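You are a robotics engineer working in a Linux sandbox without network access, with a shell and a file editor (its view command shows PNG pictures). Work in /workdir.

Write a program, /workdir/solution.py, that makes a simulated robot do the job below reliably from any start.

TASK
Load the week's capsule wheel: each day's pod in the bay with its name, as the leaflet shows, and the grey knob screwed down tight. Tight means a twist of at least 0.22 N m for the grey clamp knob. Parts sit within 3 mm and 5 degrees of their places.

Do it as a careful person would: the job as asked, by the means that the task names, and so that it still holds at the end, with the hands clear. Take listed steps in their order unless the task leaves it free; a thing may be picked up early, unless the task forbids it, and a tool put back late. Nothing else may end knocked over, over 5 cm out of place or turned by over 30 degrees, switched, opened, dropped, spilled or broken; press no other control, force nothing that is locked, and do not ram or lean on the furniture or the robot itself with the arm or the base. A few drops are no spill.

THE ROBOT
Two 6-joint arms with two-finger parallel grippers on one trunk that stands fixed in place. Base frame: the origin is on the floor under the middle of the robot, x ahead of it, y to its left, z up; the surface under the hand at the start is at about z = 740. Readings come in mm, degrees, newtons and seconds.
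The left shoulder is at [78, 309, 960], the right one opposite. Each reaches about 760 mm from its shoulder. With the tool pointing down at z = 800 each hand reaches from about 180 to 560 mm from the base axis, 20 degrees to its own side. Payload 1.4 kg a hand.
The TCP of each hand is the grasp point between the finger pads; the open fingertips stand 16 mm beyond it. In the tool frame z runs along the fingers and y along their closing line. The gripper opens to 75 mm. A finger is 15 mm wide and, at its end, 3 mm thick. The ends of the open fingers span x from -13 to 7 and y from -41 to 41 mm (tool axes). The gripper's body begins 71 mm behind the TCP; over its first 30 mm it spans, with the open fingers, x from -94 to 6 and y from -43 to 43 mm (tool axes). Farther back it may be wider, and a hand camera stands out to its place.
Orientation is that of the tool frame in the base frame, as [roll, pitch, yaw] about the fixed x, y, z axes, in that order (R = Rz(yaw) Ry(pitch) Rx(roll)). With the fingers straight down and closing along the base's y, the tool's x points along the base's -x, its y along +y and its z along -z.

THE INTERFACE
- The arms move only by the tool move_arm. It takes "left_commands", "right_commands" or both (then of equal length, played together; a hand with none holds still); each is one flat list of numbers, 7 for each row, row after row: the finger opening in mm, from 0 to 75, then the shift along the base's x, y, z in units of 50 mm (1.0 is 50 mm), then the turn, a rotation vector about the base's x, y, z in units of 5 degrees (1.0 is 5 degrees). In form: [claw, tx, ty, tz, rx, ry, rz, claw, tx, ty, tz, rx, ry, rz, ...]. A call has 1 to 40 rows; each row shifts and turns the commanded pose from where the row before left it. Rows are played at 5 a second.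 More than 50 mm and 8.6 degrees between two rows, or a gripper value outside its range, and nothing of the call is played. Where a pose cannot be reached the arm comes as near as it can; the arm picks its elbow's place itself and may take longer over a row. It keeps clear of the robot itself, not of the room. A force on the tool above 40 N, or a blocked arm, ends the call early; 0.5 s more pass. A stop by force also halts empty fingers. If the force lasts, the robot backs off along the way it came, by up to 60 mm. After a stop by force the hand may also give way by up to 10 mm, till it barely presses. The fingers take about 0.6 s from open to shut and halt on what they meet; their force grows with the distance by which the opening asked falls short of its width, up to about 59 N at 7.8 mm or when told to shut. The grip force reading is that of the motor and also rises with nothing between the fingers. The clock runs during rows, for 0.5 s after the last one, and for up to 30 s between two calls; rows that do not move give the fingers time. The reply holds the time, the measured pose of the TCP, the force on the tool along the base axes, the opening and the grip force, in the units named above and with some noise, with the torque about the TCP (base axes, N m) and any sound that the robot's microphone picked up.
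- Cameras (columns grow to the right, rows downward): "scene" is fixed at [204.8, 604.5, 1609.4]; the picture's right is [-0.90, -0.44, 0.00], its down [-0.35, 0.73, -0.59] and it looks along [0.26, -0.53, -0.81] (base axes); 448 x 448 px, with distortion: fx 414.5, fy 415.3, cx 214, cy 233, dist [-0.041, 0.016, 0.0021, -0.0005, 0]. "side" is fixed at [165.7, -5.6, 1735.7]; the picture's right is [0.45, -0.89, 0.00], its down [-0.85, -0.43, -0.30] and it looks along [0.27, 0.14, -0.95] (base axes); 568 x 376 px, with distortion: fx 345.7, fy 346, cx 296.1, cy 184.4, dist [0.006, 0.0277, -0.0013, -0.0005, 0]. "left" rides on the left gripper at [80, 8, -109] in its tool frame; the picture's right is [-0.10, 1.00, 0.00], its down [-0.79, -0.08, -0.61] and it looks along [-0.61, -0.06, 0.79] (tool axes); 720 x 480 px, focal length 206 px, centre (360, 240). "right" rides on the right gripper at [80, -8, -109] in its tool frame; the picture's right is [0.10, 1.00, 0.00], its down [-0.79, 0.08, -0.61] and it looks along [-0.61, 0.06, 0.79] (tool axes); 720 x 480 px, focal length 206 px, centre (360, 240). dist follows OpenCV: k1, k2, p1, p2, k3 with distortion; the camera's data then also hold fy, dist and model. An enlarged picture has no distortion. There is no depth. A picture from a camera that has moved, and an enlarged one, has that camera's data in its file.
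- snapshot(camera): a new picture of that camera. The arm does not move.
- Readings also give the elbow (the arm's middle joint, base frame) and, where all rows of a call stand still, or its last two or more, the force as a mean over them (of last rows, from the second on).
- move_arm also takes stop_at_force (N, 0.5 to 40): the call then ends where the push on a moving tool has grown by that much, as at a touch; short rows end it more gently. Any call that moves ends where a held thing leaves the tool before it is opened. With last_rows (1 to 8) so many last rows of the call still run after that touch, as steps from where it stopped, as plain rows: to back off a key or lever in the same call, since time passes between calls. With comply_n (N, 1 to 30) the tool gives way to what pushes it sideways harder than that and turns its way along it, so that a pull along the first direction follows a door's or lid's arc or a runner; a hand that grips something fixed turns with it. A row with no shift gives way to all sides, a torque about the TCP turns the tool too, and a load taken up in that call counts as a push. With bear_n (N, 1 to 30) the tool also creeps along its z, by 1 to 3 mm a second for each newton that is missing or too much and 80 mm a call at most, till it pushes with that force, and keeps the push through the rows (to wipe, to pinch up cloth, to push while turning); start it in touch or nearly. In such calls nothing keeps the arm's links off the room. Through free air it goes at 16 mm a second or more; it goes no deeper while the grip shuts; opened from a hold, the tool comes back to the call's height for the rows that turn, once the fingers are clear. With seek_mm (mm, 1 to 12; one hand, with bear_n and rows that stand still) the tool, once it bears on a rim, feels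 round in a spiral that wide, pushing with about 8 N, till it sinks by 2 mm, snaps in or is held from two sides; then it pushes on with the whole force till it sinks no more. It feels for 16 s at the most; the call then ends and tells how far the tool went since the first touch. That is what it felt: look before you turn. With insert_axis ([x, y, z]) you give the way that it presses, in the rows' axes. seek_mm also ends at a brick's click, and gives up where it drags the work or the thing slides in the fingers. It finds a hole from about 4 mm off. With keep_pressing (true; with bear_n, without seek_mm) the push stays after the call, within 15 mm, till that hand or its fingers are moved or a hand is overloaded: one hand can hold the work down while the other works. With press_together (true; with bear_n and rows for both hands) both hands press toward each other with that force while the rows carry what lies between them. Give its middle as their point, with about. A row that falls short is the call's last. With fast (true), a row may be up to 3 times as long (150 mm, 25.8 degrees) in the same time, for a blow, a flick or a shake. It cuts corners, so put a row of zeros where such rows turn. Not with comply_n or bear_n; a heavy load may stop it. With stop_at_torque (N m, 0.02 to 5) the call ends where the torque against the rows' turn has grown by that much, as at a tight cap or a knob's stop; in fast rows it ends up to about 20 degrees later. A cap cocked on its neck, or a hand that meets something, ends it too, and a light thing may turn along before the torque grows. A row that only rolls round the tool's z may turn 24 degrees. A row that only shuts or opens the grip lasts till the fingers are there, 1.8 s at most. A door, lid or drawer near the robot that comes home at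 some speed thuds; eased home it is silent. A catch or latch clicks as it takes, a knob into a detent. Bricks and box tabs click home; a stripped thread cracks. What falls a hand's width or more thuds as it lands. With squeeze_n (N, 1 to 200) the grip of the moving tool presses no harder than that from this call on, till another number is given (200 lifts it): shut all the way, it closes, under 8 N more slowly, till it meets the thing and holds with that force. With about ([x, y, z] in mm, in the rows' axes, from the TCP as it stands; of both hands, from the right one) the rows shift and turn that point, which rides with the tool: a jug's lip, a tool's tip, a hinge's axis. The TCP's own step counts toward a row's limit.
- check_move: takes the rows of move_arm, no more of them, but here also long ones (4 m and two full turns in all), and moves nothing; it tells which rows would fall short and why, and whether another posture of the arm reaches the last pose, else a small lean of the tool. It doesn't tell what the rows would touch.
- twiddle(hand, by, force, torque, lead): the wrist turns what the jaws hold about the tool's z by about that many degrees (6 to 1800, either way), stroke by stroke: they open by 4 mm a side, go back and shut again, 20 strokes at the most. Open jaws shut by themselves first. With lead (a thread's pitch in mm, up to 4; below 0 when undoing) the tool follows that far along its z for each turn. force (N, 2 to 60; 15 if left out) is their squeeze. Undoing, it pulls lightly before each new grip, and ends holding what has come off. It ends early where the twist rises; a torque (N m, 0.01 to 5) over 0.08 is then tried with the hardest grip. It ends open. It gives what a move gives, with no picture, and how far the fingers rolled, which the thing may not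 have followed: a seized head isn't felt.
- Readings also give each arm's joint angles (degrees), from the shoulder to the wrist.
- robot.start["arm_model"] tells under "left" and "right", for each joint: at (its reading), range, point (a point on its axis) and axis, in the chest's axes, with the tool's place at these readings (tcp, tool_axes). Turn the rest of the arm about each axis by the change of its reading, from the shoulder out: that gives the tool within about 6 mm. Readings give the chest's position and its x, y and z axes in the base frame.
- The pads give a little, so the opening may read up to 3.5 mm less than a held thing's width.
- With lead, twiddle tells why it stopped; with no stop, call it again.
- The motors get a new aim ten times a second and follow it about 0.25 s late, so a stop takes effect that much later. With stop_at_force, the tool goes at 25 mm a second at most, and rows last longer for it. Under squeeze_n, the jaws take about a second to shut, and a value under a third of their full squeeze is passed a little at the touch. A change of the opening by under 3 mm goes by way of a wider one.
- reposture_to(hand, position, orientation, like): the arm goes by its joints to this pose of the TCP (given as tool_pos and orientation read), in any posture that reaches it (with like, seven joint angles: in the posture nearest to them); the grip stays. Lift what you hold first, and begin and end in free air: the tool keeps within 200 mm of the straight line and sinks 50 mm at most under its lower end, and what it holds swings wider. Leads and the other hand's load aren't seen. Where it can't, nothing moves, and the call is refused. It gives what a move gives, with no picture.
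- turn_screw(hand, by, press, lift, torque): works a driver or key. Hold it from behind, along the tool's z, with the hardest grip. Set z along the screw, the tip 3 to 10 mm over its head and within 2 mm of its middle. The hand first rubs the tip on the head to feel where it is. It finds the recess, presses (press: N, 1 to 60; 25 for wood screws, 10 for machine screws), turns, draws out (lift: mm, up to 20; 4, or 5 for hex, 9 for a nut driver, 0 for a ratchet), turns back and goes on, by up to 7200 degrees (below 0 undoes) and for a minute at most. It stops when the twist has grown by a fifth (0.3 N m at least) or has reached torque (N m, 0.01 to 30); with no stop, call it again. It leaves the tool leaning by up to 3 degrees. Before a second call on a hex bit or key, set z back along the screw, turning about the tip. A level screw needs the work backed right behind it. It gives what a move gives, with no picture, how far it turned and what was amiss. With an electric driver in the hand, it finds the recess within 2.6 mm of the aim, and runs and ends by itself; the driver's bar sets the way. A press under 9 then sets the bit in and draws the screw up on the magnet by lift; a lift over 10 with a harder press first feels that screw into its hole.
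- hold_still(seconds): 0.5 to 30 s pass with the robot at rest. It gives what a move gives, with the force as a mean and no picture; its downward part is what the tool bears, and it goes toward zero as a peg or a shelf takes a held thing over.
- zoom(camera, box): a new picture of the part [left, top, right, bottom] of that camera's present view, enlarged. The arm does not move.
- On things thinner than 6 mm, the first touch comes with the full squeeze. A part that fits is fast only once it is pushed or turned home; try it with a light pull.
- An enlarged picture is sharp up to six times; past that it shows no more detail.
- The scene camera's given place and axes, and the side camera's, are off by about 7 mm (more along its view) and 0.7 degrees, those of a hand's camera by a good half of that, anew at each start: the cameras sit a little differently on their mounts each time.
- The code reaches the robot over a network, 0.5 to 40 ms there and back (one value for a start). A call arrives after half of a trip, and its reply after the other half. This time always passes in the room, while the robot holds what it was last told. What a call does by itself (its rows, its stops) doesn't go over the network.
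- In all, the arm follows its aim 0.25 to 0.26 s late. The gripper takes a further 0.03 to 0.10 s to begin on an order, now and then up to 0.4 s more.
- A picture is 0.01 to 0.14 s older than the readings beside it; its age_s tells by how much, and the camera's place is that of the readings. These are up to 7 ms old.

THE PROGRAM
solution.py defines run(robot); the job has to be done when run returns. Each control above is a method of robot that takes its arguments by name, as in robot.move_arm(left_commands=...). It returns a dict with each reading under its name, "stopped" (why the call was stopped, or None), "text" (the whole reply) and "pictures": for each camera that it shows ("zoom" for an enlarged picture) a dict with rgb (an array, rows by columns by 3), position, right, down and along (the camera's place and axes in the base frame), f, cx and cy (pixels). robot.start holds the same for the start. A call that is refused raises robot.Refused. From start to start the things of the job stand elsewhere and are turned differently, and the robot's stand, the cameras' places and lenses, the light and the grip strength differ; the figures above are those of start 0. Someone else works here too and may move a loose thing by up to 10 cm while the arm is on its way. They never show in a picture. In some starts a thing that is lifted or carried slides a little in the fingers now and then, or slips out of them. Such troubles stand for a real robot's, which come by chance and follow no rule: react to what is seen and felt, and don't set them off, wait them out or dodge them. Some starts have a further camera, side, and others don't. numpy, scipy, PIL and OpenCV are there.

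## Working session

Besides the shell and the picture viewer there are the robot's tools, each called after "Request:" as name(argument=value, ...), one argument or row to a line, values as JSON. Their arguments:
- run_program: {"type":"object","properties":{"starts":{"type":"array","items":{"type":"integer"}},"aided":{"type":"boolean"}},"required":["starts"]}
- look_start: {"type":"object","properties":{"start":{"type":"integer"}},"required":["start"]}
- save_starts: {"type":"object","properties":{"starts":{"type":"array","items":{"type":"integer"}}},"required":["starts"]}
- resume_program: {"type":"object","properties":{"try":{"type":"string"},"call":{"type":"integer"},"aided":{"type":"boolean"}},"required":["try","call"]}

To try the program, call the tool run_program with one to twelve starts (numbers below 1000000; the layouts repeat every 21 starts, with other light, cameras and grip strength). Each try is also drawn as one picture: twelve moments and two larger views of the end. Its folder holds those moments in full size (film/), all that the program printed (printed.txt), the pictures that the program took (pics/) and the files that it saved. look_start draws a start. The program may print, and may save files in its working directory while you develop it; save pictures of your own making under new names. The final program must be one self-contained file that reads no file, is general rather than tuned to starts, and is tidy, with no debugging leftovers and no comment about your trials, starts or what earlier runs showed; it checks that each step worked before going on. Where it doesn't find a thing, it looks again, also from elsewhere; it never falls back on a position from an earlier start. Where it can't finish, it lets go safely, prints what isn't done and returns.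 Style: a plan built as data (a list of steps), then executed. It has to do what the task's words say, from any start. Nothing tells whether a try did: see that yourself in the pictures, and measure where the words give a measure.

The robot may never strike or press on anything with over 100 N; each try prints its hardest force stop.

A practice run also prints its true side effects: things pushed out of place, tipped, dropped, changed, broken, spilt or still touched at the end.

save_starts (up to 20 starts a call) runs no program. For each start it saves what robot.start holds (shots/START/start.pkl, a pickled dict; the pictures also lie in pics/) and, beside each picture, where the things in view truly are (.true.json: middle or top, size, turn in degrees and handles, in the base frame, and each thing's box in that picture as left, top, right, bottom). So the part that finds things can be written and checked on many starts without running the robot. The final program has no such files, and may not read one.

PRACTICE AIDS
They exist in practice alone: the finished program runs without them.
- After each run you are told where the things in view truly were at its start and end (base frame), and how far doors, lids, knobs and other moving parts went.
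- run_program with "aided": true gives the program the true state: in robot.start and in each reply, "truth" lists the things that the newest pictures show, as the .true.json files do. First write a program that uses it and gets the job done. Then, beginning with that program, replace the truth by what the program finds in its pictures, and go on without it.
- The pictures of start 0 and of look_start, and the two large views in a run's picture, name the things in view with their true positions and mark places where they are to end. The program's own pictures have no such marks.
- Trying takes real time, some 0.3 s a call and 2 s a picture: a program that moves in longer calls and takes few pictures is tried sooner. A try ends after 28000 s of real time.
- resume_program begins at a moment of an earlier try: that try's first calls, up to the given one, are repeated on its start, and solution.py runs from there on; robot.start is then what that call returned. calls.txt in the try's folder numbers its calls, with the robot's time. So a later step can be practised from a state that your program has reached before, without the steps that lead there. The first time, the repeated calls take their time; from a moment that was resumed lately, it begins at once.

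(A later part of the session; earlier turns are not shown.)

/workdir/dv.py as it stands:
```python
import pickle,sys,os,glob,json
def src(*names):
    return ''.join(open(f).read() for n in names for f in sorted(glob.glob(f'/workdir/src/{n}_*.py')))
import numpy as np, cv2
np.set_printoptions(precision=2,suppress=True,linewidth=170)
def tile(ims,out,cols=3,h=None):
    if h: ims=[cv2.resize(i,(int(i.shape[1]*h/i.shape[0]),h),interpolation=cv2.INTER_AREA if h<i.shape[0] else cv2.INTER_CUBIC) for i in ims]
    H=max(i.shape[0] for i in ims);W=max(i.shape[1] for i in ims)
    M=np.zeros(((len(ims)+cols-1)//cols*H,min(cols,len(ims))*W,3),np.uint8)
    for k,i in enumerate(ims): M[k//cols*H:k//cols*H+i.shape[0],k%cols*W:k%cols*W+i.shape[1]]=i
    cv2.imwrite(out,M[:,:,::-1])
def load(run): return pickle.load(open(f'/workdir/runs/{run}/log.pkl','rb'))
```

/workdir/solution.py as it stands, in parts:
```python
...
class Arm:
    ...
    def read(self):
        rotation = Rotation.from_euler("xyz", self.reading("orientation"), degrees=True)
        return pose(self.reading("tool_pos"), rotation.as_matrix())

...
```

```bash
cd /workdir; cat src/h_plan.py src/i_find.py
```

```text
# ---------------------------------------------------------------- planning a part's way home

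HOVER = 40.0
PICK_ROOM, PLACE_ROOM = 9.0, 4.0  # the gap beside a part for each open finger


def clearance(poses, cloud, solids):
    """For each pose, how far the cloud of points stays from the solids."""
    points = apply(poses, cloud)
    return np.min([solid.distance(points).min(-1) for solid in solids], axis=0)


def resting(part, rotation, spot):
    """The part's pose when it stands, so turned, on a spot of the board or the table."""
    return pose(np.asarray(spot) - (part.cloud @ rotation.T)[:, 2].min() * UP, rotation)


def way_in(tool):
    """The direction in which open fingers come and go: upward, but between their own planes."""
    closing = tool[..., :3, 1]
    return unit(UP - closing * closing[..., 2:])


def opening_for(width, room):
    return float(min(width + 2 * room, WIDE))


class Transfer:
    """One pick and place: who holds the part how (the tool in the part's frame), and where it goes."""

    def __init__(self, arm, part, grip, width, target, final):
        self.arm, self.part, self.width, self.target, self.final = arm, part, width, target, final
        self.grip = self.planned = grip

    def squared(self):
        """The grip as the jaws enforce it: their closing line, and the middle between them, are as planned."""
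        closing, pad = self.planned[:3, 1], apply(self.grip, PAD)
        rotation = Rotation.align_vectors([closing], [self.grip[:3, 1]])[0].as_matrix() @ self.grip[:3, :3]
        return pose(pad + closing * ((self.planned[:3, 3] - pad) @ closing), rotation) @ pose(-PAD)

    def tool_for(self, place):
        return place @ self.grip

    @property
    def place(self):
        """Where the part is while it is held."""
        return self.arm.pose @ inv(self.grip)


class Planner:
    """Finds the cheapest chain of transfers from a part's place to its goal. Between two
    transfers the part stands on a free spot, where either arm can take it anew."""

    def __init__(self, arms, scene, part, held=None):
        self.arms, self.part, self.held, self.board = arms, part, held, scene.board
        self.obstacles = scene.obstacles(part)
        grips = part.grips
        self.grips = grips if held is None else Grips([*grips.poses, held.grip], [*grips.widths, held.width], [*grips.costs, 0])

    def stands(self):
        """Poses in which the part could stand on free spots, and a cost for how crowded they are."""
        on_board = [(x, y, 0) for x in (-65, -20, 25, 70) for y in range(-270, 271, 30)]
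        on_table = [(BOARD_LOW[0] - 55, y, TABLE) for y in range(-270, 271, 45)]
        spots = apply(self.board, on_board + on_table)
        room = clearance(pose(spots + 3 * UP), np.zeros((1, 3)), self.obstacles[2:]) - self.part.radius
        chosen = []
        for i in np.argsort(norm(spots[:, :2] + (60, 0)) - 2 * np.minimum(room, 45)):
            if room[i] > 14 and len(chosen) < 10 and (norm(spots[chosen] - spots[i]) > 65).all():
                chosen.append(i)
        rests = self.part.rests[:1] if tilt_of(self.part.pose) < 45 else self.part.rests
        stands = [(resting(self.part, turn(2, yaw) @ rest, spots[i]), max(40 - room[i], 0) / 100)
                  for i in chosen for rest in rests for yaw in range(0, 360, 30)]
        return [place for place, _ in stands], np.array([cost for _, cost in stands])

    def reach_costs(self, arm, places, least_room):
        """The cost of each grip at each place, by the hand's slant and the joints' room."""
        tools = places[:, None] @ self.grips.poses
        slant, askew = 180 - tilt_of(tools), np.degrees(np.arcsin(np.minimum(np.abs(tools[..., 2, 1]), 1)))
        likely = (slant < 66) & (askew < 40)
        room = np.minimum(arm.room(tools[likely]), arm.room(shifted(tools[likely], HOVER * UP)) + 3)
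        costs = np.full(likely.shape, np.inf)
        costs[likely] = np.where(room > least_room, 0.06 * np.maximum(10 - room, 0) + 0.5 * np.maximum(4 - room, 0), np.inf)
        return costs + 0.5 + (slant / 55) ** 2 + (askew / 40) ** 2 + self.grips.costs / 2

    def aversion(self, arm, failures):
        """A grip like one that has failed costs more."""
        costs = np.zeros(len(self.grips.costs))
        for failure in failures:
            unlike = norm((self.grips.poses - failure.grip)[:, :3, :3].reshape(-1, 9))
            costs += 0.5 * (failure.arm is arm) * np.exp(-(unlike / 0.5) ** 2)
        return costs

    def goal_costs(self, arm):
        """The camera should look down on the goal. A pod goes in by its parallel faces, and
        level if it can; the knob needs room for a first turn."""
        goals = self.part.goals
        sight = (goals[:, None] @ self.grips.poses)[..., 2, :3] @ unit(arm.mount[:3, 3])
        costs = (np.maximum(np.degrees(np.arccos(sight)) - 50, 0) / 25) ** 2 + self.aversion(arm, self.part.bad_fits)
        if isinstance(self.part, Pod):
            costs += 0.1 * Pod.LEANS[:, None] + np.where(self.grips.widths == Pod.DEPTH, 0, np.inf)
            return costs + self.reach_costs(arm, goals, 0)
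        return costs + np.maximum(*(self.reach_costs(arm, goals @ pose(rotation=turn(2, -angle)), 0) for angle in (0, FIRST_TURN)))

    def clutter_costs(self, arm, place, grips, final):
        """The cost of how closely the hand passes other things, for some grips at one place."""
        tools, costs = place @ self.grips.poses[grips], np.empty(len(grips))
        for width in np.unique(self.grips.widths[grips]):
            same = self.grips.widths[grips] == width
            cloud = gripper_cloud(opening_for(width, PLACE_ROOM if final else PICK_ROOM), arm.mount)
            free = np.min([clearance(shifted(tools[same], lift * way_in(tools[same])), cloud, self.obstacles)
                           for lift in (0, 15)], axis=0)
            own = clearance(tools[same], cloud, [solid.moved(place) for solid in self.part.solids])
            tight = (np.maximum((3.5 if final else 8) - free, 0) / 5) ** 2 + 1.5 * np.maximum(0.5 - free, 0)
            costs[same] = np.where((free > -3) & (own > 0), tight, np.inf)
        return costs

    def first_costs(self, arm):
        """A held part stays in its grip."""
        if self.held:
            return np.r_[np.full(len(self.grips.costs) - 1, np.inf), 0 if arm is self.held.arm else np.inf]
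        return self.reach_costs(arm, self.part.pose[None], -2)[0] + self.aversion(arm, self.part.bad_picks)

    def next_transfer(self, home=True):
        """The first transfer of the way home, or else of the way to any free spot; None if there is none."""
        stands, crowding = self.stands()
        places = np.array([self.part.pose, *stands, *self.part.goals])
        first_goal = len(stands) + 1
        costs = np.stack([np.vstack([self.first_costs(arm), self.reach_costs(arm, places[1:first_goal], 0) + crowding[:, None],
                                     self.goal_costs(arm)]) for arm in self.arms], 1)
        checked = {(0, hand) for hand in range(len(self.arms)) if self.held}
        while True:
            remaining = np.where((np.arange(len(places)) >= first_goal) == home, 0, np.inf)
            for _ in range(5 if home else 1):
                onward = (costs[1:] + remaining[1:, None, None]).min(0)
                if home:
                    remaining[:first_goal] = (costs[:first_goal] + onward).min((1, 2))
            if np.isinf((costs[0] + onward).min()):
                return None
            legs, at = [], 0
            while not legs or (home and at < first_goal and len(legs) < 5):
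                hand, grip = np.unravel_index((costs[at] + onward).argmin(), onward.shape)
                legs.append((at, 1 + (costs[1:, hand, grip] + remaining[1:]).argmin(), hand, grip))
                at = legs[-1][1]
            unchecked = {(place, hand) for start, end, hand, _ in legs for place in (start, end)} - checked
            if not unchecked:
                _, end, hand, grip = legs[0]
                return Transfer(self.arms[hand], self.part, self.grips.poses[grip], self.grips.widths[grip],
                                places[end], end >= first_goal)
            for at, hand in unchecked:
                grips = np.flatnonzero(np.isfinite(costs[at, hand]))
                costs[at, hand, grips] += self.clutter_costs(self.arms[hand], places[at], grips, at >= first_goal)
            checked |= unchecked


# ---------------------------------------------------------------- finding things in a picture

REACHES = (4, 3, 2, 1.5, 1.2)
FAR_REACHES = (8, 6, *REACHES)
WHEEL_PRIOR = known_within((20, 20, 20, 8, 8, 8))
WORK_ZONE = np.array([(200, -650), (830, 750)])  # in the robot's base frame
SPREAD_OF_PARTS = 510.0  # what lies farther from the wheel belongs to other work


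def find_discs(view, arm, height, radii):
    """The spots of the work zone, at that height, that best show a level round outline, with its radius."""
    cell = min(radii) / 20
    spots = apply(arm.stance, np.stack(np.meshgrid(*(np.arange(*span, cell) for span in WORK_ZONE.T), 0), -1)[:, :, 0])
    spots[..., 2] = height
    points = apply(inv(arm.camera), spots)
    light = cv2.GaussianBlur(np.log(view.colours(view.pixels(points)) + 25), (0, 0), 1.0)
    slope = np.gradient(light, axis=1) + 1j * np.gradient(light, axis=0)
    field = (slope ** 2).sum(-1) / ((np.abs(slope) ** 2).sum(-1) + 0.02 ** 2) * view.shows(points)
    offset = np.add.outer(1j * np.arange(-35, 36), np.arange(-35, 36))
    scores = []
    for radius in radii:
        band = np.exp(-(np.abs(offset) - radius / cell) ** 2 / 2)
        kernel = band / band.sum() * np.exp(2j * np.angle(offset))
        scores.append(cv2.filter2D(field.real, -1, kernel.real) + cv2.filter2D(field.imag, -1, kernel.imag))
    score = np.max(scores, axis=0)
    peaks = np.argwhere((score == cv2.dilate(score, np.ones((21, 21)))) & (score > 0.15))
    peaks = [tuple(peak) for peak in sorted(peaks, key=lambda peak: -score[tuple(peak)])]
    blockers = arm.blockers()
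    return [(spots[peak], radii[np.argmax([layer[peak] for layer in scores])]) for peak in peaks
            if not any(solid.hides(np.zeros(3), points[peak]) for solid, _ in blockers)]


def track(view, guess, edges_of, blockers, prior, reach):
    """Fit a thing's edges after searching sideways for them, up to the reach."""
    edges = edges_of(inv(guess)[:3, 3]).seen(view, guess, blockers)
    if len(edges.points) < 24:
        return Fit(guess)
    start = best_shift(view, guess, edges[::2], grid(reach, max(1, reach / 22)), max(0.7, reach / 30))
    return fit_edges(view, start, edges_of, blockers, prior, FAR_REACHES)


def fit_whole_wheel(view, guess, edges_of, blockers):
    """Fit the wheel however it is turned: the walls fix it up to a bay, the red dots mark Monday."""
    rim = fit_edges(view, guess, rim_edges, blockers, known_within((40, 40, 40, 6, 6, 0.01)), (24, 18, 12, 8, 6)).pose
    fit = max((track(view, start @ pose(rotation=turn(2, yaw)), edges_of, blockers, WHEEL_PRIOR, 14)
               for start in (guess, rim) for yaw in np.arange(0, BAY_ANGLE, 6.5)), key=lambda fit: fit.share)
    fit = fit_edges(view, fit.pose, edges_of, blockers, WHEEL_PRIOR, FAR_REACHES)
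    bays = fit.pose @ pose(rotation=turn(2, BAY_ANGLE * np.arange(7)))
    colours = view.colours(view.pixels(apply(bays, RED_DOTS)))
    redness = (colours[..., 0] / (colours[..., 1:].max(-1) + 10)).min(1)
    return bays[redness.argmax()] if fit.share > 0.4 and redness.max() > 1.1 * np.sort(redness)[-2] else None


def white_of(view, wheel):
    """The camera's colour cast, from the white rim of the wheel."""
    points = apply(wheel, ring(84, BAY_FLOOR, 70))
    colours = view.colours(view.pixels(points[view.shows(points)]))
    colours = colours[(colours.max(1) < 250) & (colours.min(1) > 0.55 * colours.max(1))]
    if len(colours) < 10:
        return np.ones(3)
    white = np.median(colours[colours.sum(1) >= np.median(colours.sum(1))], axis=0)
    return white / white.max()


def tinted(pod, colours, white, strictness=1.0):
    """Which pixels of a picture have the pod's colour."""
    hue, saturation, value = cv2.split(cv2.cvtColor(colours / np.float32(255 * white), cv2.COLOR_RGB2HSV))
    return ((np.abs((hue - pod.hue + 180) % 360 - 180) < pod.hue_spread)
            & (saturation > strictness * pod.saturation) & (value > 0.1))


class Blob:
    """The outline of a patch of colour, measured in mm as if it lay at the given height."""

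    def __init__(self, view, camera, hull, height):
        rays = view.rays(hull)
        self.axes = Rotation.align_vectors([unit(rays.min(0) + rays.max(0))], [UP])[0].as_matrix()
        sight = camera[:3, :3] @ self.axes[:, 2]
        self.distance = (height - camera[2, 3]) / min(sight[2], -0.05)
        self.spot = camera[:3, 3] + self.distance * sight
        self.outline = (rays @ self.axes)[:, :2] / (rays @ self.axes)[:, 2:] * self.distance
        self.misfit = abs(np.log((cv2.contourArea(np.float32(self.outline)) + 1) / 2300))


def pod_blobs(view, camera, white, pod, height, distance):
    """The patches that have the pod's colour and about its size, the likeliest first.
    They lose their thin tails, which are reflections."""
    smooth, blobs = cv2.GaussianBlur(view.rgb, (0, 0), 0.8), []
    brush = cv2.getStructuringElement(cv2.MORPH_ELLIPSE, (1 + 2 * int(4 * view.focal / distance),) * 2)
    outlines = lambda mask: cv2.findContours(mask, cv2.RETR_EXTERNAL, cv2.CHAIN_APPROX_SIMPLE)[0]
    for strictness in (0.8, 1.0, 1.2, 1.45):
        mask = np.uint8(tinted(pod, smooth, white, strictness))
        cv2.drawContours(mask, outlines(mask), -1, 1, cv2.FILLED)
        blobs += [Blob(view, camera, cv2.convexHull(outline)[:, 0], height)
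                  for outline in outlines(cv2.morphologyEx(mask, cv2.MORPH_OPEN, brush)) if cv2.contourArea(outline) > 12]
    return sorted((blob for blob in blobs if blob.misfit < 1.3), key=lambda blob: blob.misfit)


def pod_attitudes():
    """The ways a pod may lie, each with the corners of its patch of colour and how unusual it is.
    In the first ones only the top shows its colour; the sides are in the shade."""
    core = np.array([(x, side * y, z) for x, y in ((18.3, 29.8), (-18.3, 12.1))
                     for side in (1, -1) for z in (12.3, -12.3)])  # the pod less its rounding
    rotations, corners, oddities = [turn(2, np.arange(0, 360, 5))], 72 * [core[::2].repeat(2, 0)], 72 * [0.1]
    for rest, tilts in zip(Pod.rests[::2], ((0, 10, 20, 30, 45), (0, 15), (0, 15))):
        for tilt in tilts:
            for way in np.arange(0, 360, 30 if tilt > 15 else 45) if tilt else [0]:
                rotations.append(turn(2, np.arange(0, 360, 5)) @ turn(2, way) @ turn(1, tilt) @ turn(2, -way) @ rest)
                corners += 72 * [core]
                oddities += 72 * [0.15 * (tilt > 0) + 0.15 * (tilt > 30) + 0.15 * (rest[2, 2] < 0.5)]
    return np.concatenate(rotations), np.array(corners), np.array(oddities)


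ATTITUDES, PATCH_CORNERS, ODDITIES = pod_attitudes()


def pod_guesses(blob, camera, count):
    """Distinct poses (camera frame) in which a pod is as wide as the blob in every direction."""
    ways = ring(1, 0, 36)[:, :2]
    rotations = blob.axes.T @ camera[:3, :3].T @ ATTITUDES
    corners = PATCH_CORNERS @ rotations.transpose(0, 2, 1)
    models = ((corners[..., :2] / (1 + corners[..., 2:] / blob.distance)) @ ways.T).max(1) + 1.7
    seen = (blob.outline @ ways.T).max(0)
    centred = np.eye(36) - ways @ ways.T / 18
    shapes, shape = models @ centred, seen @ centred
    scales = (shapes @ shape / (shapes ** 2).sum(1))[:, None]
    costs = norm(shape - scales * shapes) / 6 + ODDITIES + 3 * np.abs(np.log(scales[:, 0]))
    middles = np.c_[(seen - scales * models) @ ways / 18, np.full(len(scales), blob.distance)] / scales
    poses, guesses = pose(middles @ blob.axes.T, blob.axes @ rotations), []
    for T in poses[np.argsort(costs)[:400]]:
        if len(guesses) < count and all(norm(gap(T, other)[3:]) > 22 for other in guesses):
            guesses.append(T)
    return guesses


FLIP = pose(rotation=turn(0, 180))
POD_LABEL = np.array([(x, y * (18 + 0.45 * x), Pod.HALF) for x in np.linspace(-12, 16, 15) for y in np.linspace(-1, 1, 15)])


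def colours_at(view, points, blockers):
    keep = in_sight(view, points, blockers)
    return view.colours(view.pixels(points))[keep]


def has_colour(view, T, blockers, pod, white):
    colours = colours_at(view, apply(T, 0.6 * Pod.cloud), blockers)
    return len(colours) > 10 and tinted(pod, colours[None], white, 0.6).mean() > 0.4


def lid_up(view, T, blockers):
    """A pod's outline is the same either way up; the white name tells the lid from the base."""
    facing, averted = (T, T @ FLIP) if inv(T)[2, 3] > 0 else (T @ FLIP, T)
    colours = colours_at(view, apply(facing, POD_LABEL), blockers)
    if len(colours) < 80:
        return facing
    low, high = np.percentile(colours.min(1), (25, 93))
    return facing if high - low > 0.15 * (high + 20) else averted


def loose_fits(view, arm, part, blockers, spot, known):
    """Fits of a part near a spot, from ever more far-fetched guesses."""
    guess = inv(arm.camera) @ (pose(spot) if known is None else known)
    if known is not None:
        yield fit_edges(view, guess, part.edges, blockers, part.prior, REACHES)
    if known is not None or isinstance(part, Knob):
        yield track(view, guess, part.edges, blockers, part.prior, 22)
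    if isinstance(part, Pod):
        blobs = pod_blobs(view, arm.camera, arm.white, part, spot[2], norm(guess[:3, 3]))
        for blob, count in zip((blob for blob in blobs if norm(blob.spot - spot) < 60), (4, 3, 2, 2, 2)):
            for start in pod_guesses(blob, arm.camera, count):
                if norm(spot[:2]) < WHEEL_RADIUS:  # the walls and other pods may hide part of the blob
                    start[:3, 3] *= min(blob.distance / norm(start[:3, 3]), 1)
                yield fit_edges(view, start, part.edges, blockers, part.prior, REACHES)


def held_fits(view, held, blockers):
    """Fits of a held part. The jaws keep it square, but it may pivot or slide between them."""
    grip, part = held.squared(), held.part
    prior = part.prior + known_within((10, 0.2, 10, 0.25, 10, 0.25), grip[:3, :3])
    for shift, pivot in itertools.product(((0, 0, 0), (0, 0, 5), (-6, 0, 0), (6, 0, 0), (0, 0, 10)),
                                          (0, 8, -8, 16, -16, 25, -25, 35, -35)):
        guess = inv(held.arm.mount) @ pose(PAD + shift, turn(1, pivot)) @ pose(-PAD) @ inv(grip)
        yield fit_edges(view, guess, part.edges, blockers, prior, REACHES)


def best_fit(fits, view, arm, part, blockers):
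    """The first fit that is convincing, or else the best; what it encloses must have the part's colour."""
    passable = []
    for fit in fits:
        if fit.share > part.least_share and (isinstance(part, Knob) or has_colour(view, fit.pose, blockers, part, arm.white)):
            passable.append(fit)
            if fit.share > 0.88 and fit.count > 50:
                break
    return max(passable, key=lambda fit: fit.merit, default=None)
```

```bash
cd /workdir; python - <<'EOF'
p='src/a_head.py'
s=open(p).read()
doc='''"""Loads the week's capsule wheel: each day's pod into its bay, then the clamp knob, screwed tight.

All is found with the hands' cameras, by fitting the edges of the things' shapes to enlarged
pictures. The wheel is the frame of reference, and every look at it also calibrates the arm.
The list of steps is in make_plan, at the end.
"""

'''
if not s.startswith('"""'):
    open(p,'w').write(doc+s)
EOF
python mk.py a,b,c,e,f,g,h,i,j,k,l,m; cp solution.py final_034.py; python -c "import ast;ast.parse(open('solution.py').read());import solution;print(solution.run)"; md5sum solution.py
```

```text
<function run at 0x7ff7476af060>
1135ef5a1b10c40b36ca5ccb788511b2  solution.py
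```

Request:
run_program(
  starts=[2001,2002,2003,2004,2005,2006,2007,2008,2009,2010,2011,2012],
  aided=false,
)

```text
start 2001: the program ran to its end; ended at 826 s after 593 calls; force stops 0; side effects: none; picture: runs/034_start2001/film.png
truly, at the start (base frame, mm): red monday pod middle [347.0, 0.0, 754.0], turned 165.0 degrees; orange tuesday pod middle [489.0, 518.0, 754.0], turned -104.0 degrees; yellow wednesday pod middle [660.0, 201.0, 766.0], turned -92.0 degrees; green thursday pod middle [618.0, 463.0, 766.0], turned -15.0 degrees; blue friday pod middle [352.0, 129.0, 754.0], turned -83.0 degrees; purple saturday pod middle [395.0, 485.0, 763.0], turned -100.0 degrees; pink sunday pod middle [370.0, -116.0, 762.0], turned -34.0 degrees; grey clamp knob middle [623.0, 355.0, 763.0], turned 113.0 degrees; pod wheel middle [500.0, 160.0, 780.0], turned -90.0 degrees; dark work board middle [550.0, 160.0, 749.0], turned -90.0 degrees; divider middle [515.0, -450.0, 774.0], turned 0.0 degrees
truly, at the end (base frame, mm): red monday pod middle [449.0, 159.0, 780.0], turned -90.0 degrees; orange tuesday pod middle [468.0, 200.0, 780.0], turned -141.0 degrees; yellow wednesday pod middle [513.0, 211.0, 780.0], turned 168.0 degrees; green thursday pod middle [547.0, 182.0, 780.0], turned 116.0 degrees; blue friday pod middle [547.0, 137.0, 780.0], turned 65.0 degrees; purple saturday pod middle [512.0, 109.0, 780.0], turned 13.0 degrees; pink sunday pod middle [468.0, 119.0, 780.0], turned -38.0 degrees; grey clamp knob middle [500.0, 159.0, 805.0], turned 81.0 degrees; divider middle [515.0, -450.0, 774.0], turned 0.0 degrees; slotted block middle [515.0, -450.0, 750.0], turned 0.0 degrees; cloth tray middle [275.0, -675.0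, 762.0], turned -90.0 degrees; red tea towel middle [581.0, -629.0, 757.0], its own corners [[527.0, -618.0, 741.0], [480.0, -667.0, 745.0], [721.0, -605.0, 741.0], [694.0, -499.0, 741.0]], 28% lying open
The wheel is loaded and the knob is tight.

start 2002: the program ran to its end; ended at 893 s after 650 calls; force stops 0; side effects: none; picture: runs/034_start2002/film.png
truly, at the start (base frame, mm): red monday pod middle [439.0, -59.0, 766.0], turned -99.0 degrees; orange tuesday pod middle [588.0, 473.0, 766.0], turned 28.0 degrees; yellow wednesday pod middle [574.0, -154.0, 766.0], turned 87.0 degrees; green thursday pod middle [506.0, 517.0, 754.0], turned 87.0 degrees; blue friday pod middle [360.0, 74.0, 754.0], turned -95.0 degrees; purple saturday pod middle [426.0, 508.0, 754.0], turned 96.0 degrees; pink sunday pod middle [416.0, -193.0, 758.0], turned -117.0 degrees; grey clamp knob middle [530.0, 361.0, 763.0], turned -13.0 degrees; pod wheel middle [500.0, 160.0, 780.0], turned -90.0 degrees; divider middle [515.0, -450.0, 774.0], turned 0.0 degrees; dark work board middle [550.0, 160.0, 749.0], turned -90.0 degrees; slotted block middle [515.0, -450.0, 750.0], turned 0.0 degrees
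truly, at the end (base frame, mm): red monday pod middle [448.0, 161.0, 780.0], turned -89.0 degrees; orange tuesday pod middle [467.0, 202.0, 780.0], turned -141.0 degrees; yellow wednesday pod middle [510.0, 212.0, 780.0], turned 168.0 degrees; green thursday pod middle [546.0, 184.0, 780.0], turned 116.0 degrees; blue friday pod middle [546.0, 140.0, 780.0], turned 65.0 degrees; purple saturday pod middle [511.0, 111.0, 780.0], turned 14.0 degrees; pink sunday pod middle [467.0, 121.0, 780.0], turned -38.0 degrees; grey clamp knob middle [499.0, 162.0, 805.0], turned -3.0 degrees; divider middle [515.0, -450.0, 774.0], turned 0.0 degrees; cloth tray middle [275.0, -675.0, 762.0], turned -90.0 degrees; slotted block middle [515.0, -450.0, 750.0], turned 0.0 degrees; red tea towel middle [581.0, -629.0, 757.0], its own corners [[527.0, -618.0, 741.0], [480.0, -667.0, 745.0], [721.0, -605.0, 741.0], [694.0, -499.0, 741.0]], 28% lying open
The wheel is loaded and the knob is tight.

start 2003: the program ran to its end; ended at 951 s after 716 calls; force stops 0; side effects: none; picture: runs/034_start2003/film.png
truly, at the start (base frame, mm): red monday pod middle [471.0, -97.0, 766.0], turned -149.0 degrees; orange tuesday pod middle [408.0, 386.0, 758.0], turned 57.0 degrees; yellow wednesday pod middle [721.0, 109.0, 766.0], turned -81.0 degrees; green thursday pod middle [460.0, 255.0, 766.0], turned -154.0 degrees; blue friday pod middle [699.0, -118.0, 766.0], turned -173.0 degrees; purple saturday pod middle [397.0, 141.0, 754.0], turned 158.0 degrees; pink sunday pod middle [471.0, -193.0, 766.0], turned 26.0 degrees; grey clamp knob middle [553.0, 417.0, 763.0], turned -109.0 degrees
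truly, at the end (base frame, mm): red monday pod middle [497.0, 111.0, 780.0], turned -90.0 degrees; orange tuesday pod middle [517.0, 151.0, 780.0], turned -142.0 degrees; yellow wednesday pod middle [561.0, 161.0, 780.0], turned 167.0 degrees; green thursday pod middle [596.0, 133.0, 780.0], turned 115.0 degrees; blue friday pod middle [595.0, 88.0, 780.0], turned 64.0 degrees; purple saturday pod middle [560.0, 60.0, 780.0], turned 13.0 degrees; pink sunday pod middle [516.0, 70.0, 780.0], turned -39.0 degrees; grey clamp knob middle [549.0, 110.0, 805.0], turned -158.0 degrees; divider middle [565.0, -500.0, 774.0], turned 0.0 degrees; cloth tray middle [325.0, -725.0, 762.0], turned -90.0 degrees; slotted block middle [565.0, -500.0, 750.0], turned 0.0 degrees
Setback in 'put the Monday pod in its bay': the Monday pod is not where it was
The wheel is loaded and the knob is tight.

start 2004: the program ran to its end; ended at 854 s after 638 calls; force stops 0; side effects: none; picture: runs/034_start2004/film.png
truly, at the start (base frame, mm): red monday pod middle [409.0, 38.0, 754.0], turned -114.0 degrees; orange tuesday pod middle [440.0, 550.0, 754.0], turned -168.0 degrees; yellow wednesday pod middle [615.0, -140.0, 754.0], turned 24.0 degrees; green thursday pod middle [714.0, 198.0, 766.0], turned -9.0 degrees; blue friday pod middle [538.0, 50.0, 766.0], turned 21.0 degrees; purple saturday pod middle [404.0, 374.0, 754.0], turned -14.0 degrees; pink sunday pod middle [498.0, -81.0, 766.0], turned 175.0 degrees; grey clamp knob middle [590.0, 492.0, 763.0], turned -128.0 degrees; divider middle [565.0, -400.0, 774.0], turned 0.0 degrees; slotted block middle [565.0, -400.0, 750.0], turned 0.0 degrees; pod wheel middle [550.0, 210.0, 780.0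], turned -90.0 degrees
truly, at the end (base frame, mm): red monday pod middle [498.0, 211.0, 780.0], turned -90.0 degrees; orange tuesday pod middle [518.0, 251.0, 780.0], turned -142.0 degrees; yellow wednesday pod middle [562.0, 261.0, 780.0], turned 167.0 degrees; green thursday pod middle [597.0, 233.0, 780.0], turned 116.0 degrees; blue friday pod middle [596.0, 188.0, 780.0], turned 64.0 degrees; purple saturday pod middle [561.0, 159.0, 780.0], turned 13.0 degrees; pink sunday pod middle [518.0, 170.0, 780.0], turned -39.0 degrees; grey clamp knob middle [550.0, 210.0, 805.0], turned -163.0 degrees; cloth tray middle [325.0, -625.0, 762.0], turned -90.0 degrees; divider middle [565.0, -400.0, 774.0], turned 0.0 degrees; slotted block middle [565.0, -400.0, 750.0], turned 0.0 degrees; pod wheel middle [550.0, 210.0, 780.0], turned -90.0 degrees
Setback in 'put the Wednesday pod in its bay': the Wednesday pod is not where it was
The wheel is loaded and the knob is tight.

start 2005: the program ran to its end; ended at 839 s after 609 calls; force stops 0; side effects: none; picture: runs/034_start2005/film.png
truly, at the start (base frame, mm): red monday pod middle [475.0, 11.0, 766.0], turned 104.0 degrees; orange tuesday pod middle [499.0, 362.0, 766.0], turned -128.0 degrees; yellow wednesday pod middle [559.0, -135.0, 754.0], turned 7.0 degrees; green thursday pod middle [640.0, 477.0, 766.0], turned 107.0 degrees; blue friday pod middle [381.0, -127.0, 759.0], turned 106.0 degrees; purple saturday pod middle [348.0, 399.0, 754.0], turned 164.0 degrees; pink sunday pod middle [371.0, -6.0, 762.0], turned -166.0 degrees; grey clamp knob middle [618.0, 374.0, 763.0], turned 171.0 degrees; pod wheel middle [500.0, 210.0, 780.0], turned -90.0 degrees; divider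 middle [515.0, -400.0, 774.0], turned 0.0 degrees; slotted block middle [515.0, -400.0, 750.0], turned 0.0 degrees; dark work board middle [550.0, 210.0, 749.0], turned -90.0 degrees
truly, at the end (base frame, mm): red monday pod middle [447.0, 212.0, 780.0], turned -90.0 degrees; orange tuesday pod middle [467.0, 252.0, 780.0], turned -142.0 degrees; yellow wednesday pod middle [510.0, 262.0, 780.0], turned 167.0 degrees; green thursday pod middle [545.0, 234.0, 780.0], turned 116.0 degrees; blue friday pod middle [545.0, 189.0, 780.0], turned 64.0 degrees; purple saturday pod middle [510.0, 160.0, 780.0], turned 13.0 degrees; pink sunday pod middle [467.0, 171.0, 780.0], turned -39.0 degrees; grey clamp knob middle [499.0, 211.0, 805.0], turned 155.0 degrees; cloth tray middle [275.0, -625.0, 762.0], turned -90.0 degrees; divider middle [515.0, -400.0, 774.0], turned 0.0 degrees; slotted block middle [515.0, -400.0, 750.0], turned 0.0 degrees; pod wheel middle [499.0, 211.0, 780.0], turned -90.0 degrees; red tea towel middle [581.0, -579.0, 757.0], its own corners [[527.0, -568.0, 741.0], [480.0, -617.0, 745.0], [721.0, -555.0, 741.0], [694.0, -449.0, 741.0]], 28% lying open
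Setback in 'put the Thursday pod in its bay': the Thursday pod is not where it was
The wheel is loaded and the knob is tight.

start 2006: the program ran to its end; ended at 863 s after 656 calls; force stops 0; side effects: none; picture: runs/034_start2006/film.png
truly, at the start (base frame, mm): red monday pod middle [345.0, -172.0, 754.0], turned 43.0 degrees; orange tuesday pod middle [511.0, 222.0, 766.0], turned -91.0 degrees; yellow wednesday pod middle [546.0, -175.0, 766.0], turned 55.0 degrees; green thursday pod middle [619.0, 364.0, 766.0], turned -9.0 degrees; blue friday pod middle [357.0, -89.0, 754.0], turned -84.0 degrees; purple saturday pod middle [438.0, 273.0, 766.0], turned 95.0 degrees; pink sunday pod middle [509.0, -85.0, 766.0], turned -2.0 degrees; grey clamp knob middle [645.0, 233.0, 763.0], turned 142.0 degrees; green t-shirt middle [321.0, 800.0, 770.0], its own corners (two of the hem, then the upper outer ends) [[221.0, 816.0, 746.0], [365.0, 882.0, 753.0], [363.0, 854.0, 745.0], [241.0, 758.0, 745.0]], the middle of its top edge [356.0, 781.0, 754.0], 22% lying open; pod wheel middle [500.0, 60.0, 780.0], turned -90.0 degrees; divider middle [515.0, -550.0, 774.0], turned 0.0 degrees
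truly, at the end (base frame, mm): red monday pod middle [448.0, 61.0, 780.0], turned -90.0 degrees; orange tuesday pod middle [467.0, 102.0, 780.0], turned -141.0 degrees; yellow wednesday pod middle [511.0, 112.0, 780.0], turned 167.0 degrees; green thursday pod middle [546.0, 83.0, 780.0], turned 116.0 degrees; blue friday pod middle [546.0, 38.0, 780.0], turned 65.0 degrees; purple saturday pod middle [511.0, 10.0, 780.0], turned 13.0 degrees; pink sunday pod middle [467.0, 21.0, 780.0], turned -38.0 degrees; grey clamp knob middle [499.0, 61.0, 805.0], turned 118.0 degrees; divider middle [515.0, -550.0, 774.0], turned 0.0 degrees; slotted block middle [515.0, -550.0, 750.0], turned 0.0 degrees; cloth tray middle [275.0, -775.0, 762.0], turned -90.0 degrees; green t-shirt middle [321.0, 800.0, 770.0], its own corners (two of the hem, then the upper outer ends) [[221.0, 816.0, 746.0], [365.0, 882.0, 753.0], [363.0, 854.0, 745.0], [241.0, 758.0, 745.0]], the middle of its top edge [356.0, 781.0, 754.0], 22% lying open
The wheel is loaded and the knob is tight.

start 2007: the program ran to its end; ended at 901 s after 698 calls; force stops 0; side effects: none; picture: runs/034_start2007/film.png
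truly, at the start (base frame, mm): red monday pod middle [351.0, -114.0, 754.0], turned 46.0 degrees; orange tuesday pod middle [363.0, 362.0, 754.0], turned -63.0 degrees; yellow wednesday pod middle [433.0, -253.0, 766.0], turned 104.0 degrees; green thursday pod middle [452.0, 395.0, 760.0], turned 31.0 degrees; blue friday pod middle [645.0, -153.0, 766.0], turned -47.0 degrees; purple saturday pod middle [544.0, 410.0, 754.0], turned 155.0 degrees; pink sunday pod middle [350.0, -199.0, 754.0], turned 14.0 degrees; grey clamp knob middle [642.0, 265.0, 763.0], turned 124.0 degrees; divider middle [515.0, -550.0, 774.0], turned 0.0 degrees; slotted block middle [515.0, -550.0, 750.0], turned 0.0 degrees; pod wheel middle [500.0, 60.0, 780.0], turned -90.0 degrees; green t-shirt middle [321.0, 800.0, 770.0], its own corners (two of the hem, then the upper outer ends) [[221.0, 816.0, 746.0], [365.0, 882.0, 753.0], [363.0, 854.0, 745.0], [241.0, 758.0, 745.0]], the middle of its top edge [356.0, 781.0, 754.0], 22% lying open
truly, at the end (base frame, mm): red monday pod middle [449.0, 58.0, 780.0], turned -90.0 degrees; orange tuesday pod middle [469.0, 98.0, 780.0], turned -141.0 degrees; yellow wednesday pod middle [513.0, 108.0, 780.0], turned 167.0 degrees; green thursday pod middle [548.0, 80.0, 780.0], turned 116.0 degrees; blue friday pod middle [548.0, 35.0, 780.0], turned 65.0 degrees; purple saturday pod middle [512.0, 7.0, 780.0], turned 13.0 degrees; pink sunday pod middle [469.0, 17.0, 780.0], turned -38.0 degrees; grey clamp knob middle [501.0, 58.0, 805.0], turned 92.0 degrees; divider middle [515.0, -550.0, 774.0], turned 0.0 degrees; slotted block middle [515.0, -550.0, 750.0], turned 0.0 degrees; cloth tray middle [275.0, -775.0, 762.0], turned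 -90.0 degrees; green t-shirt middle [321.0, 800.0, 770.0], its own corners (two of the hem, then the upper outer ends) [[221.0, 816.0, 746.0], [365.0, 882.0, 753.0], [363.0, 854.0, 745.0], [241.0, 758.0, 745.0]], the middle of its top edge [356.0, 781.0, 754.0], 22% lying open
Setback in 'put the Monday pod in its bay': the Monday pod is not where it was
The wheel is loaded and the knob is tight.

start 2008: the program ran to its end; ended at 847 s after 616 calls; force stops 0; side effects: none; picture: runs/034_start2008/film.png
truly, at the start (base frame, mm): red monday pod middle [352.0, -67.0, 754.0], turned -26.0 degrees; orange tuesday pod middle [615.0, 278.0, 766.0], turned -84.0 degrees; yellow wednesday pod middle [581.0, -234.0, 754.0], turned 169.0 degrees; green thursday pod middle [406.0, 284.0, 766.0], turned -123.0 degrees; blue friday pod middle [664.0, 88.0, 766.0], turned -42.0 degrees; purple saturday pod middle [450.0, 442.0, 762.0], turned 125.0 degrees; pink sunday pod middle [394.0, -160.0, 766.0], turned -91.0 degrees; grey clamp knob middle [637.0, 391.0, 763.0], turned 169.0 degrees; divider middle [515.0, -500.0, 774.0], turned 0.0 degrees; pod wheel middle [500.0, 110.0, 780.0], turned -90.0 degrees; slotted block middle [515.0, -500.0, 750.0], turned 0.0 degrees; dark work board middle [550.0, 110.0, 749.0], turned -90.0 degrees
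truly, at the end (base frame, mm): red monday pod middle [449.0, 110.0, 780.0], turned -90.0 degrees; orange tuesday pod middle [469.0, 150.0, 780.0], turned -141.0 degrees; yellow wednesday pod middle [513.0, 161.0, 780.0], turned 167.0 degrees; green thursday pod middle [548.0, 133.0, 780.0], turned 116.0 degrees; blue friday pod middle [548.0, 87.0, 780.0], turned 64.0 degrees; purple saturday pod middle [512.0, 58.0, 780.0], turned 13.0 degrees; pink sunday pod middle [469.0, 69.0, 780.0], turned -39.0 degrees; grey clamp knob middle [501.0, 109.0, 805.0], turned 151.0 degrees; divider middle [515.0, -500.0, 774.0], turned 0.0 degrees; slotted block middle [515.0, -500.0, 750.0], turned 0.0 degrees; cloth tray middle [275.0, -725.0, 762.0], turned -90.0 degrees
Setback in 'put the Tuesday pod in its bay': the Tuesday pod is not where it was
The wheel is loaded and the knob is tight.

start 2009: the program ran to its end; ended at 892 s after 665 calls; force stops 0; side effects: none; picture: runs/034_start2009/film.png
truly, at the start (base frame, mm): red monday pod middle [466.0, -348.0, 754.0], turned -37.0 degrees; orange tuesday pod middle [358.0, 234.0, 754.0], turned -139.0 degrees; yellow wednesday pod middle [368.0, -247.0, 760.0], turned -46.0 degrees; green thursday pod middle [459.0, 199.0, 766.0], turned -29.0 degrees; blue friday pod middle [642.0, -124.0, 766.0], turned 3.0 degrees; purple saturday pod middle [524.0, 369.0, 754.0], turned -85.0 degrees; pink sunday pod middle [351.0, -59.0, 754.0], turned -4.0 degrees; grey clamp knob middle [570.0, 250.0, 763.0], turned 0.0 degrees; green t-shirt middle [321.0, 750.0, 770.0], its own corners (two of the hem, then the upper outer ends) [[220.0, 766.0, 746.0], [364.0, 832.0, 753.0], [362.0, 805.0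, 745.0], [241.0, 708.0, 745.0]], the middle of its top edge [355.0, 731.0, 754.0], 22% lying open
truly, at the end (base frame, mm): red monday pod middle [444.0, 10.0, 780.0], turned -91.0 degrees; orange tuesday pod middle [464.0, 50.0, 780.0], turned -142.0 degrees; yellow wednesday pod middle [507.0, 60.0, 780.0], turned 166.0 degrees; green thursday pod middle [542.0, 30.0, 780.0], turned 115.0 degrees; blue friday pod middle [541.0, -14.0, 780.0], turned 63.0 degrees; purple saturday pod middle [506.0, -41.0, 780.0], turned 12.0 degrees; pink sunday pod middle [463.0, -31.0, 780.0], turned -40.0 degrees; grey clamp knob middle [495.0, 9.0, 805.0], turned -45.0 degrees; divider middle [515.0, -600.0, 774.0], turned 0.0 degrees; slotted block middle [515.0, -600.0, 750.0], turned 0.0 degrees; green t-shirt middle [321.0, 750.0, 770.0], its own corners (two of the hem, then the upper outer ends) [[220.0, 766.0, 746.0], [364.0, 832.0, 753.0], [362.0, 805.0, 745.0], [241.0, 708.0, 745.0]], the middle of its top edge [355.0, 731.0, 754.0], 22% lying open
Setback in 'put the Saturday pod in its bay': the Saturday pod is not where it was
The wheel is loaded and the knob is tight.

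start 2010: the program ran to its end; ended at 910 s after 663 calls; force stops 0; side effects: none; picture: runs/034_start2010/film.png
truly, at the start (base frame, mm): red monday pod middle [399.0, -60.0, 766.0], turned 26.0 degrees; orange tuesday pod middle [363.0, 410.0, 759.0], turned 138.0 degrees; yellow wednesday pod middle [489.0, -246.0, 754.0], turned 92.0 degrees; green thursday pod middle [357.0, 264.0, 754.0], turned -11.0 degrees; blue friday pod middle [661.0, 23.0, 766.0], turned 137.0 degrees; purple saturday pod middle [663.0, 245.0, 766.0], turned 169.0 degrees; pink sunday pod middle [567.0, -150.0, 766.0], turned 130.0 degrees; grey clamp knob middle [532.0, 323.0, 763.0], turned 123.0 degrees; pod wheel middle [500.0, 110.0, 780.0], turned -90.0 degrees; dark work board middle [550.0, 110.0, 749.0], turned -90.0 degrees
truly, at the end (base frame, mm): red monday pod middle [447.0, 115.0, 780.0], turned -90.0 degrees; orange tuesday pod middle [466.0, 154.0, 780.0], turned -141.0 degrees; yellow wednesday pod middle [510.0, 165.0, 780.0], turned 167.0 degrees; green thursday pod middle [546.0, 136.0, 780.0], turned 116.0 degrees; blue friday pod middle [546.0, 91.0, 780.0], turned 64.0 degrees; purple saturday pod middle [510.0, 64.0, 780.0], turned 13.0 degrees; pink sunday pod middle [466.0, 73.0, 780.0], turned -38.0 degrees; grey clamp knob middle [499.0, 114.0, 805.0], turned 133.0 degrees; divider middle [515.0, -500.0, 774.0], turned 0.0 degrees; slotted block middle [515.0, -500.0, 750.0], turned 0.0 degrees; cloth tray middle [275.0, -725.0, 762.0], turned -90.0 degrees
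Setback in 'put the Saturday pod in its bay': the Saturday pod is not where it was
The wheel is loaded and the knob is tight.

start 2011: the program ran to its end; ended at 851 s after 594 calls; force stops 0; side effects: none; picture: runs/034_start2011/film.png
truly, at the start (base frame, mm): red monday pod middle [365.0, -75.0, 754.0], turned -28.0 degrees; orange tuesday pod middle [510.0, 464.0, 754.0], turned -50.0 degrees; yellow wednesday pod middle [639.0, -116.0, 766.0], turned 54.0 degrees; green thursday pod middle [357.0, 402.0, 754.0], turned 118.0 degrees; blue friday pod middle [359.0, -161.0, 754.0], turned -74.0 degrees; purple saturday pod middle [348.0, 181.0, 754.0], turned 141.0 degrees; pink sunday pod middle [506.0, -240.0, 758.0], turned -127.0 degrees; grey clamp knob middle [644.0, 274.0, 763.0], turned 21.0 degrees; divider middle [515.0, -500.0, 774.0], turned 0.0 degrees; slotted block middle [515.0, -500.0, 750.0], turned 0.0 degrees; pod wheel middle [500.0, 110.0, 780.0], turned -90.0 degrees
truly, at the end (base frame, mm): red monday pod middle [445.0, 116.0, 780.0], turned -90.0 degrees; orange tuesday pod middle [464.0, 156.0, 780.0], turned -142.0 degrees; yellow wednesday pod middle [508.0, 166.0, 780.0], turned 167.0 degrees; green thursday pod middle [543.0, 137.0, 780.0], turned 115.0 degrees; blue friday pod middle [543.0, 92.0, 780.0], turned 64.0 degrees; purple saturday pod middle [507.0, 64.0, 780.0], turned 12.0 degrees; pink sunday pod middle [463.0, 75.0, 780.0], turned -39.0 degrees; grey clamp knob middle [497.0, 115.0, 805.0], turned 2.0 degrees; divider middle [515.0, -500.0, 774.0], turned 0.0 degrees; slotted block middle [515.0, -500.0, 750.0], turned 0.0 degrees; cloth tray middle [275.0, -725.0, 762.0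], turned -90.0 degrees
The wheel is loaded and the knob is tight.

start 2012: the program ran to its end; ended at 804 s after 573 calls; force stops 0; side effects: none; picture: runs/034_start2012/film.png
truly, at the start (base frame, mm): red monday pod middle [543.0, -26.0, 766.0], turned 159.0 degrees; orange tuesday pod middle [493.0, 446.0, 766.0], turned -71.0 degrees; yellow wednesday pod middle [403.0, -146.0, 754.0], turned -179.0 degrees; green thursday pod middle [397.0, 125.0, 754.0], turned 164.0 degrees; blue friday pod middle [660.0, -141.0, 766.0], turned -40.0 degrees; purple saturday pod middle [489.0, 330.0, 766.0], turned 135.0 degrees; pink sunday pod middle [418.0, -50.0, 754.0], turned -27.0 degrees; grey clamp knob middle [673.0, 371.0, 763.0], turned -36.0 degrees; divider middle [565.0, -450.0, 774.0], turned 0.0 degrees; pod wheel middle [550.0, 160.0, 780.0], turned -90.0 degrees
truly, at the end (base frame, mm): red monday pod middle [497.0, 161.0, 780.0], turned -90.0 degrees; orange tuesday pod middle [516.0, 202.0, 780.0], turned -141.0 degrees; yellow wednesday pod middle [560.0, 212.0, 780.0], turned 167.0 degrees; green thursday pod middle [595.0, 183.0, 780.0], turned 116.0 degrees; blue friday pod middle [595.0, 139.0, 780.0], turned 64.0 degrees; purple saturday pod middle [560.0, 110.0, 780.0], turned 13.0 degrees; pink sunday pod middle [515.0, 121.0, 780.0], turned -39.0 degrees; grey clamp knob middle [549.0, 161.0, 805.0], turned -54.0 degrees; cloth tray middle [325.0, -675.0, 762.0], turned -90.0 degrees; divider middle [565.0, -450.0, 774.0], turned 0.0 degrees; slotted block middle [565.0, -450.0, 750.0], turned 0.0 degrees
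The wheel is loaded and the knob is tight.
```

```bash
cd /workdir; md5sum solution.py final_034.py runs/034_start2001/solution.py; ls runs/034_start2009 runs/034_start2009/film; ls runs/034_start2009/pics | tail -6; tail -25 runs/034_start2009/calls.txt | cut -c1-260
```

```text
1135ef5a1b10c40b36ca5ccb788511b2  solution.py
1135ef5a1b10c40b36ca5ccb788511b2  final_034.py
1135ef5a1b10c40b36ca5ccb788511b2  runs/034_start2001/solution.py
runs/034_start2009:
calls.txt
film
film.png
pics
printed.txt
solution.py

runs/034_start2009/film:
00_0s.png
01_45s.png
02_80s.png
03_120s.png
04_151s.png
05_218s.png
06_277s.png
07_386s.png
08_476s.png
09_655s.png
10_771s.png
11_892s.png
711_zoom.json
711_zoom.png
713_zoom.json
713_zoom.png
715_zoom.json
715_zoom.png
641 858.5 s move_arm
642 859.5 s move_arm
643 860.4 s move_arm
644 861.4 s move_arm
645 862.3 s move_arm
646 863.3 s move_arm
647 864.2 s move_arm
648 865.2 s move_arm
649 866.1 s move_arm
650 867.0 s move_arm
651 868.1 s move_arm
652 869.0 s move_arm
653 870.0 s move_arm
654 870.9 s move_arm
655 871.9 s move_arm
656 874.0 s move_arm
657 875.2 s move_arm
658 877.1 s move_arm
659 879.7 s move_arm
660 879.8 s zoom
661 882.9 s move_arm
662 882.9 s zoom
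663 887.8 s move_arm
664 887.9 s zoom
665 892.3 s move_arm
```

View /workdir/runs/034_start2009/film.png

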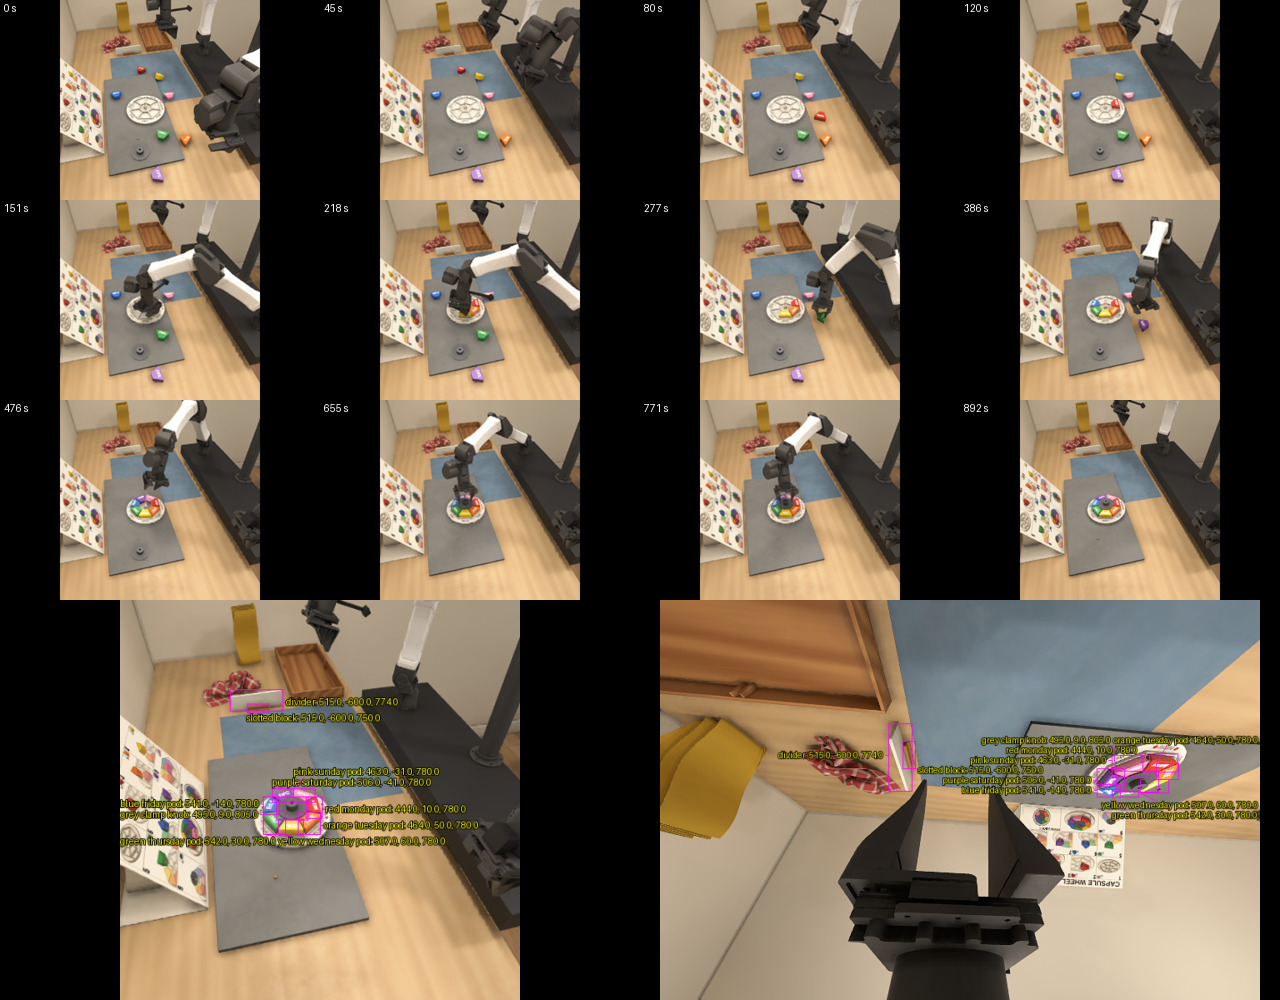

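```bash
cd /workdir; python - <<'EOF'
import glob,cv2,numpy as np
from dv import tile
ims=[]
for s in range(2001,2013):
    fs=sorted(glob.glob(f'runs/034_start{s}/pics/*_zoom.png'),key=lambda f:int(f.split('/')[-1].split('_')[0]))
    im=cv2.imread(fs[-1])[:,:,::-1].copy()
    im=cv2.resize(im,(450,300),interpolation=cv2.INTER_AREA)
    cv2.putText(im,str(s),(5,22),0,0.8,(255,0,255),2)
    ims.append(im)
tile(ims,'v/final.png',cols=4)
EOF
for s in $(seq 2001 2012); do echo "$s: $(cat runs/034_start$s/printed.txt | tr '\n' '|')"; done
```

```text
2001: The wheel is loaded and the knob is tight.|
2002: The wheel is loaded and the knob is tight.|
2003: Setback in 'put the Monday pod in its bay': the Monday pod is not where it was|The wheel is loaded and the knob is tight.|
2004: Setback in 'put the Wednesday pod in its bay': the Wednesday pod is not where it was|The wheel is loaded and the knob is tight.|
2005: Setback in 'put the Thursday pod in its bay': the Thursday pod is not where it was|The wheel is loaded and the knob is tight.|
2006: The wheel is loaded and the knob is tight.|
2007: Setback in 'put the Monday pod in its bay': the Monday pod is not where it was|The wheel is loaded and the knob is tight.|
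2008: Setback in 'put the Tuesday pod in its bay': the Tuesday pod is not where it was|The wheel is loaded and the knob is tight.|
2009: Setback in 'put the Saturday pod in its bay': the Saturday pod is not where it was|The wheel is loaded and the knob is tight.|
2010: Setback in 'put the Saturday pod in its bay': the Saturday pod is not where it was|The wheel is loaded and the knob is tight.|
2011: The wheel is loaded and the knob is tight.|
2012: The wheel is loaded and the knob is tight.|
```

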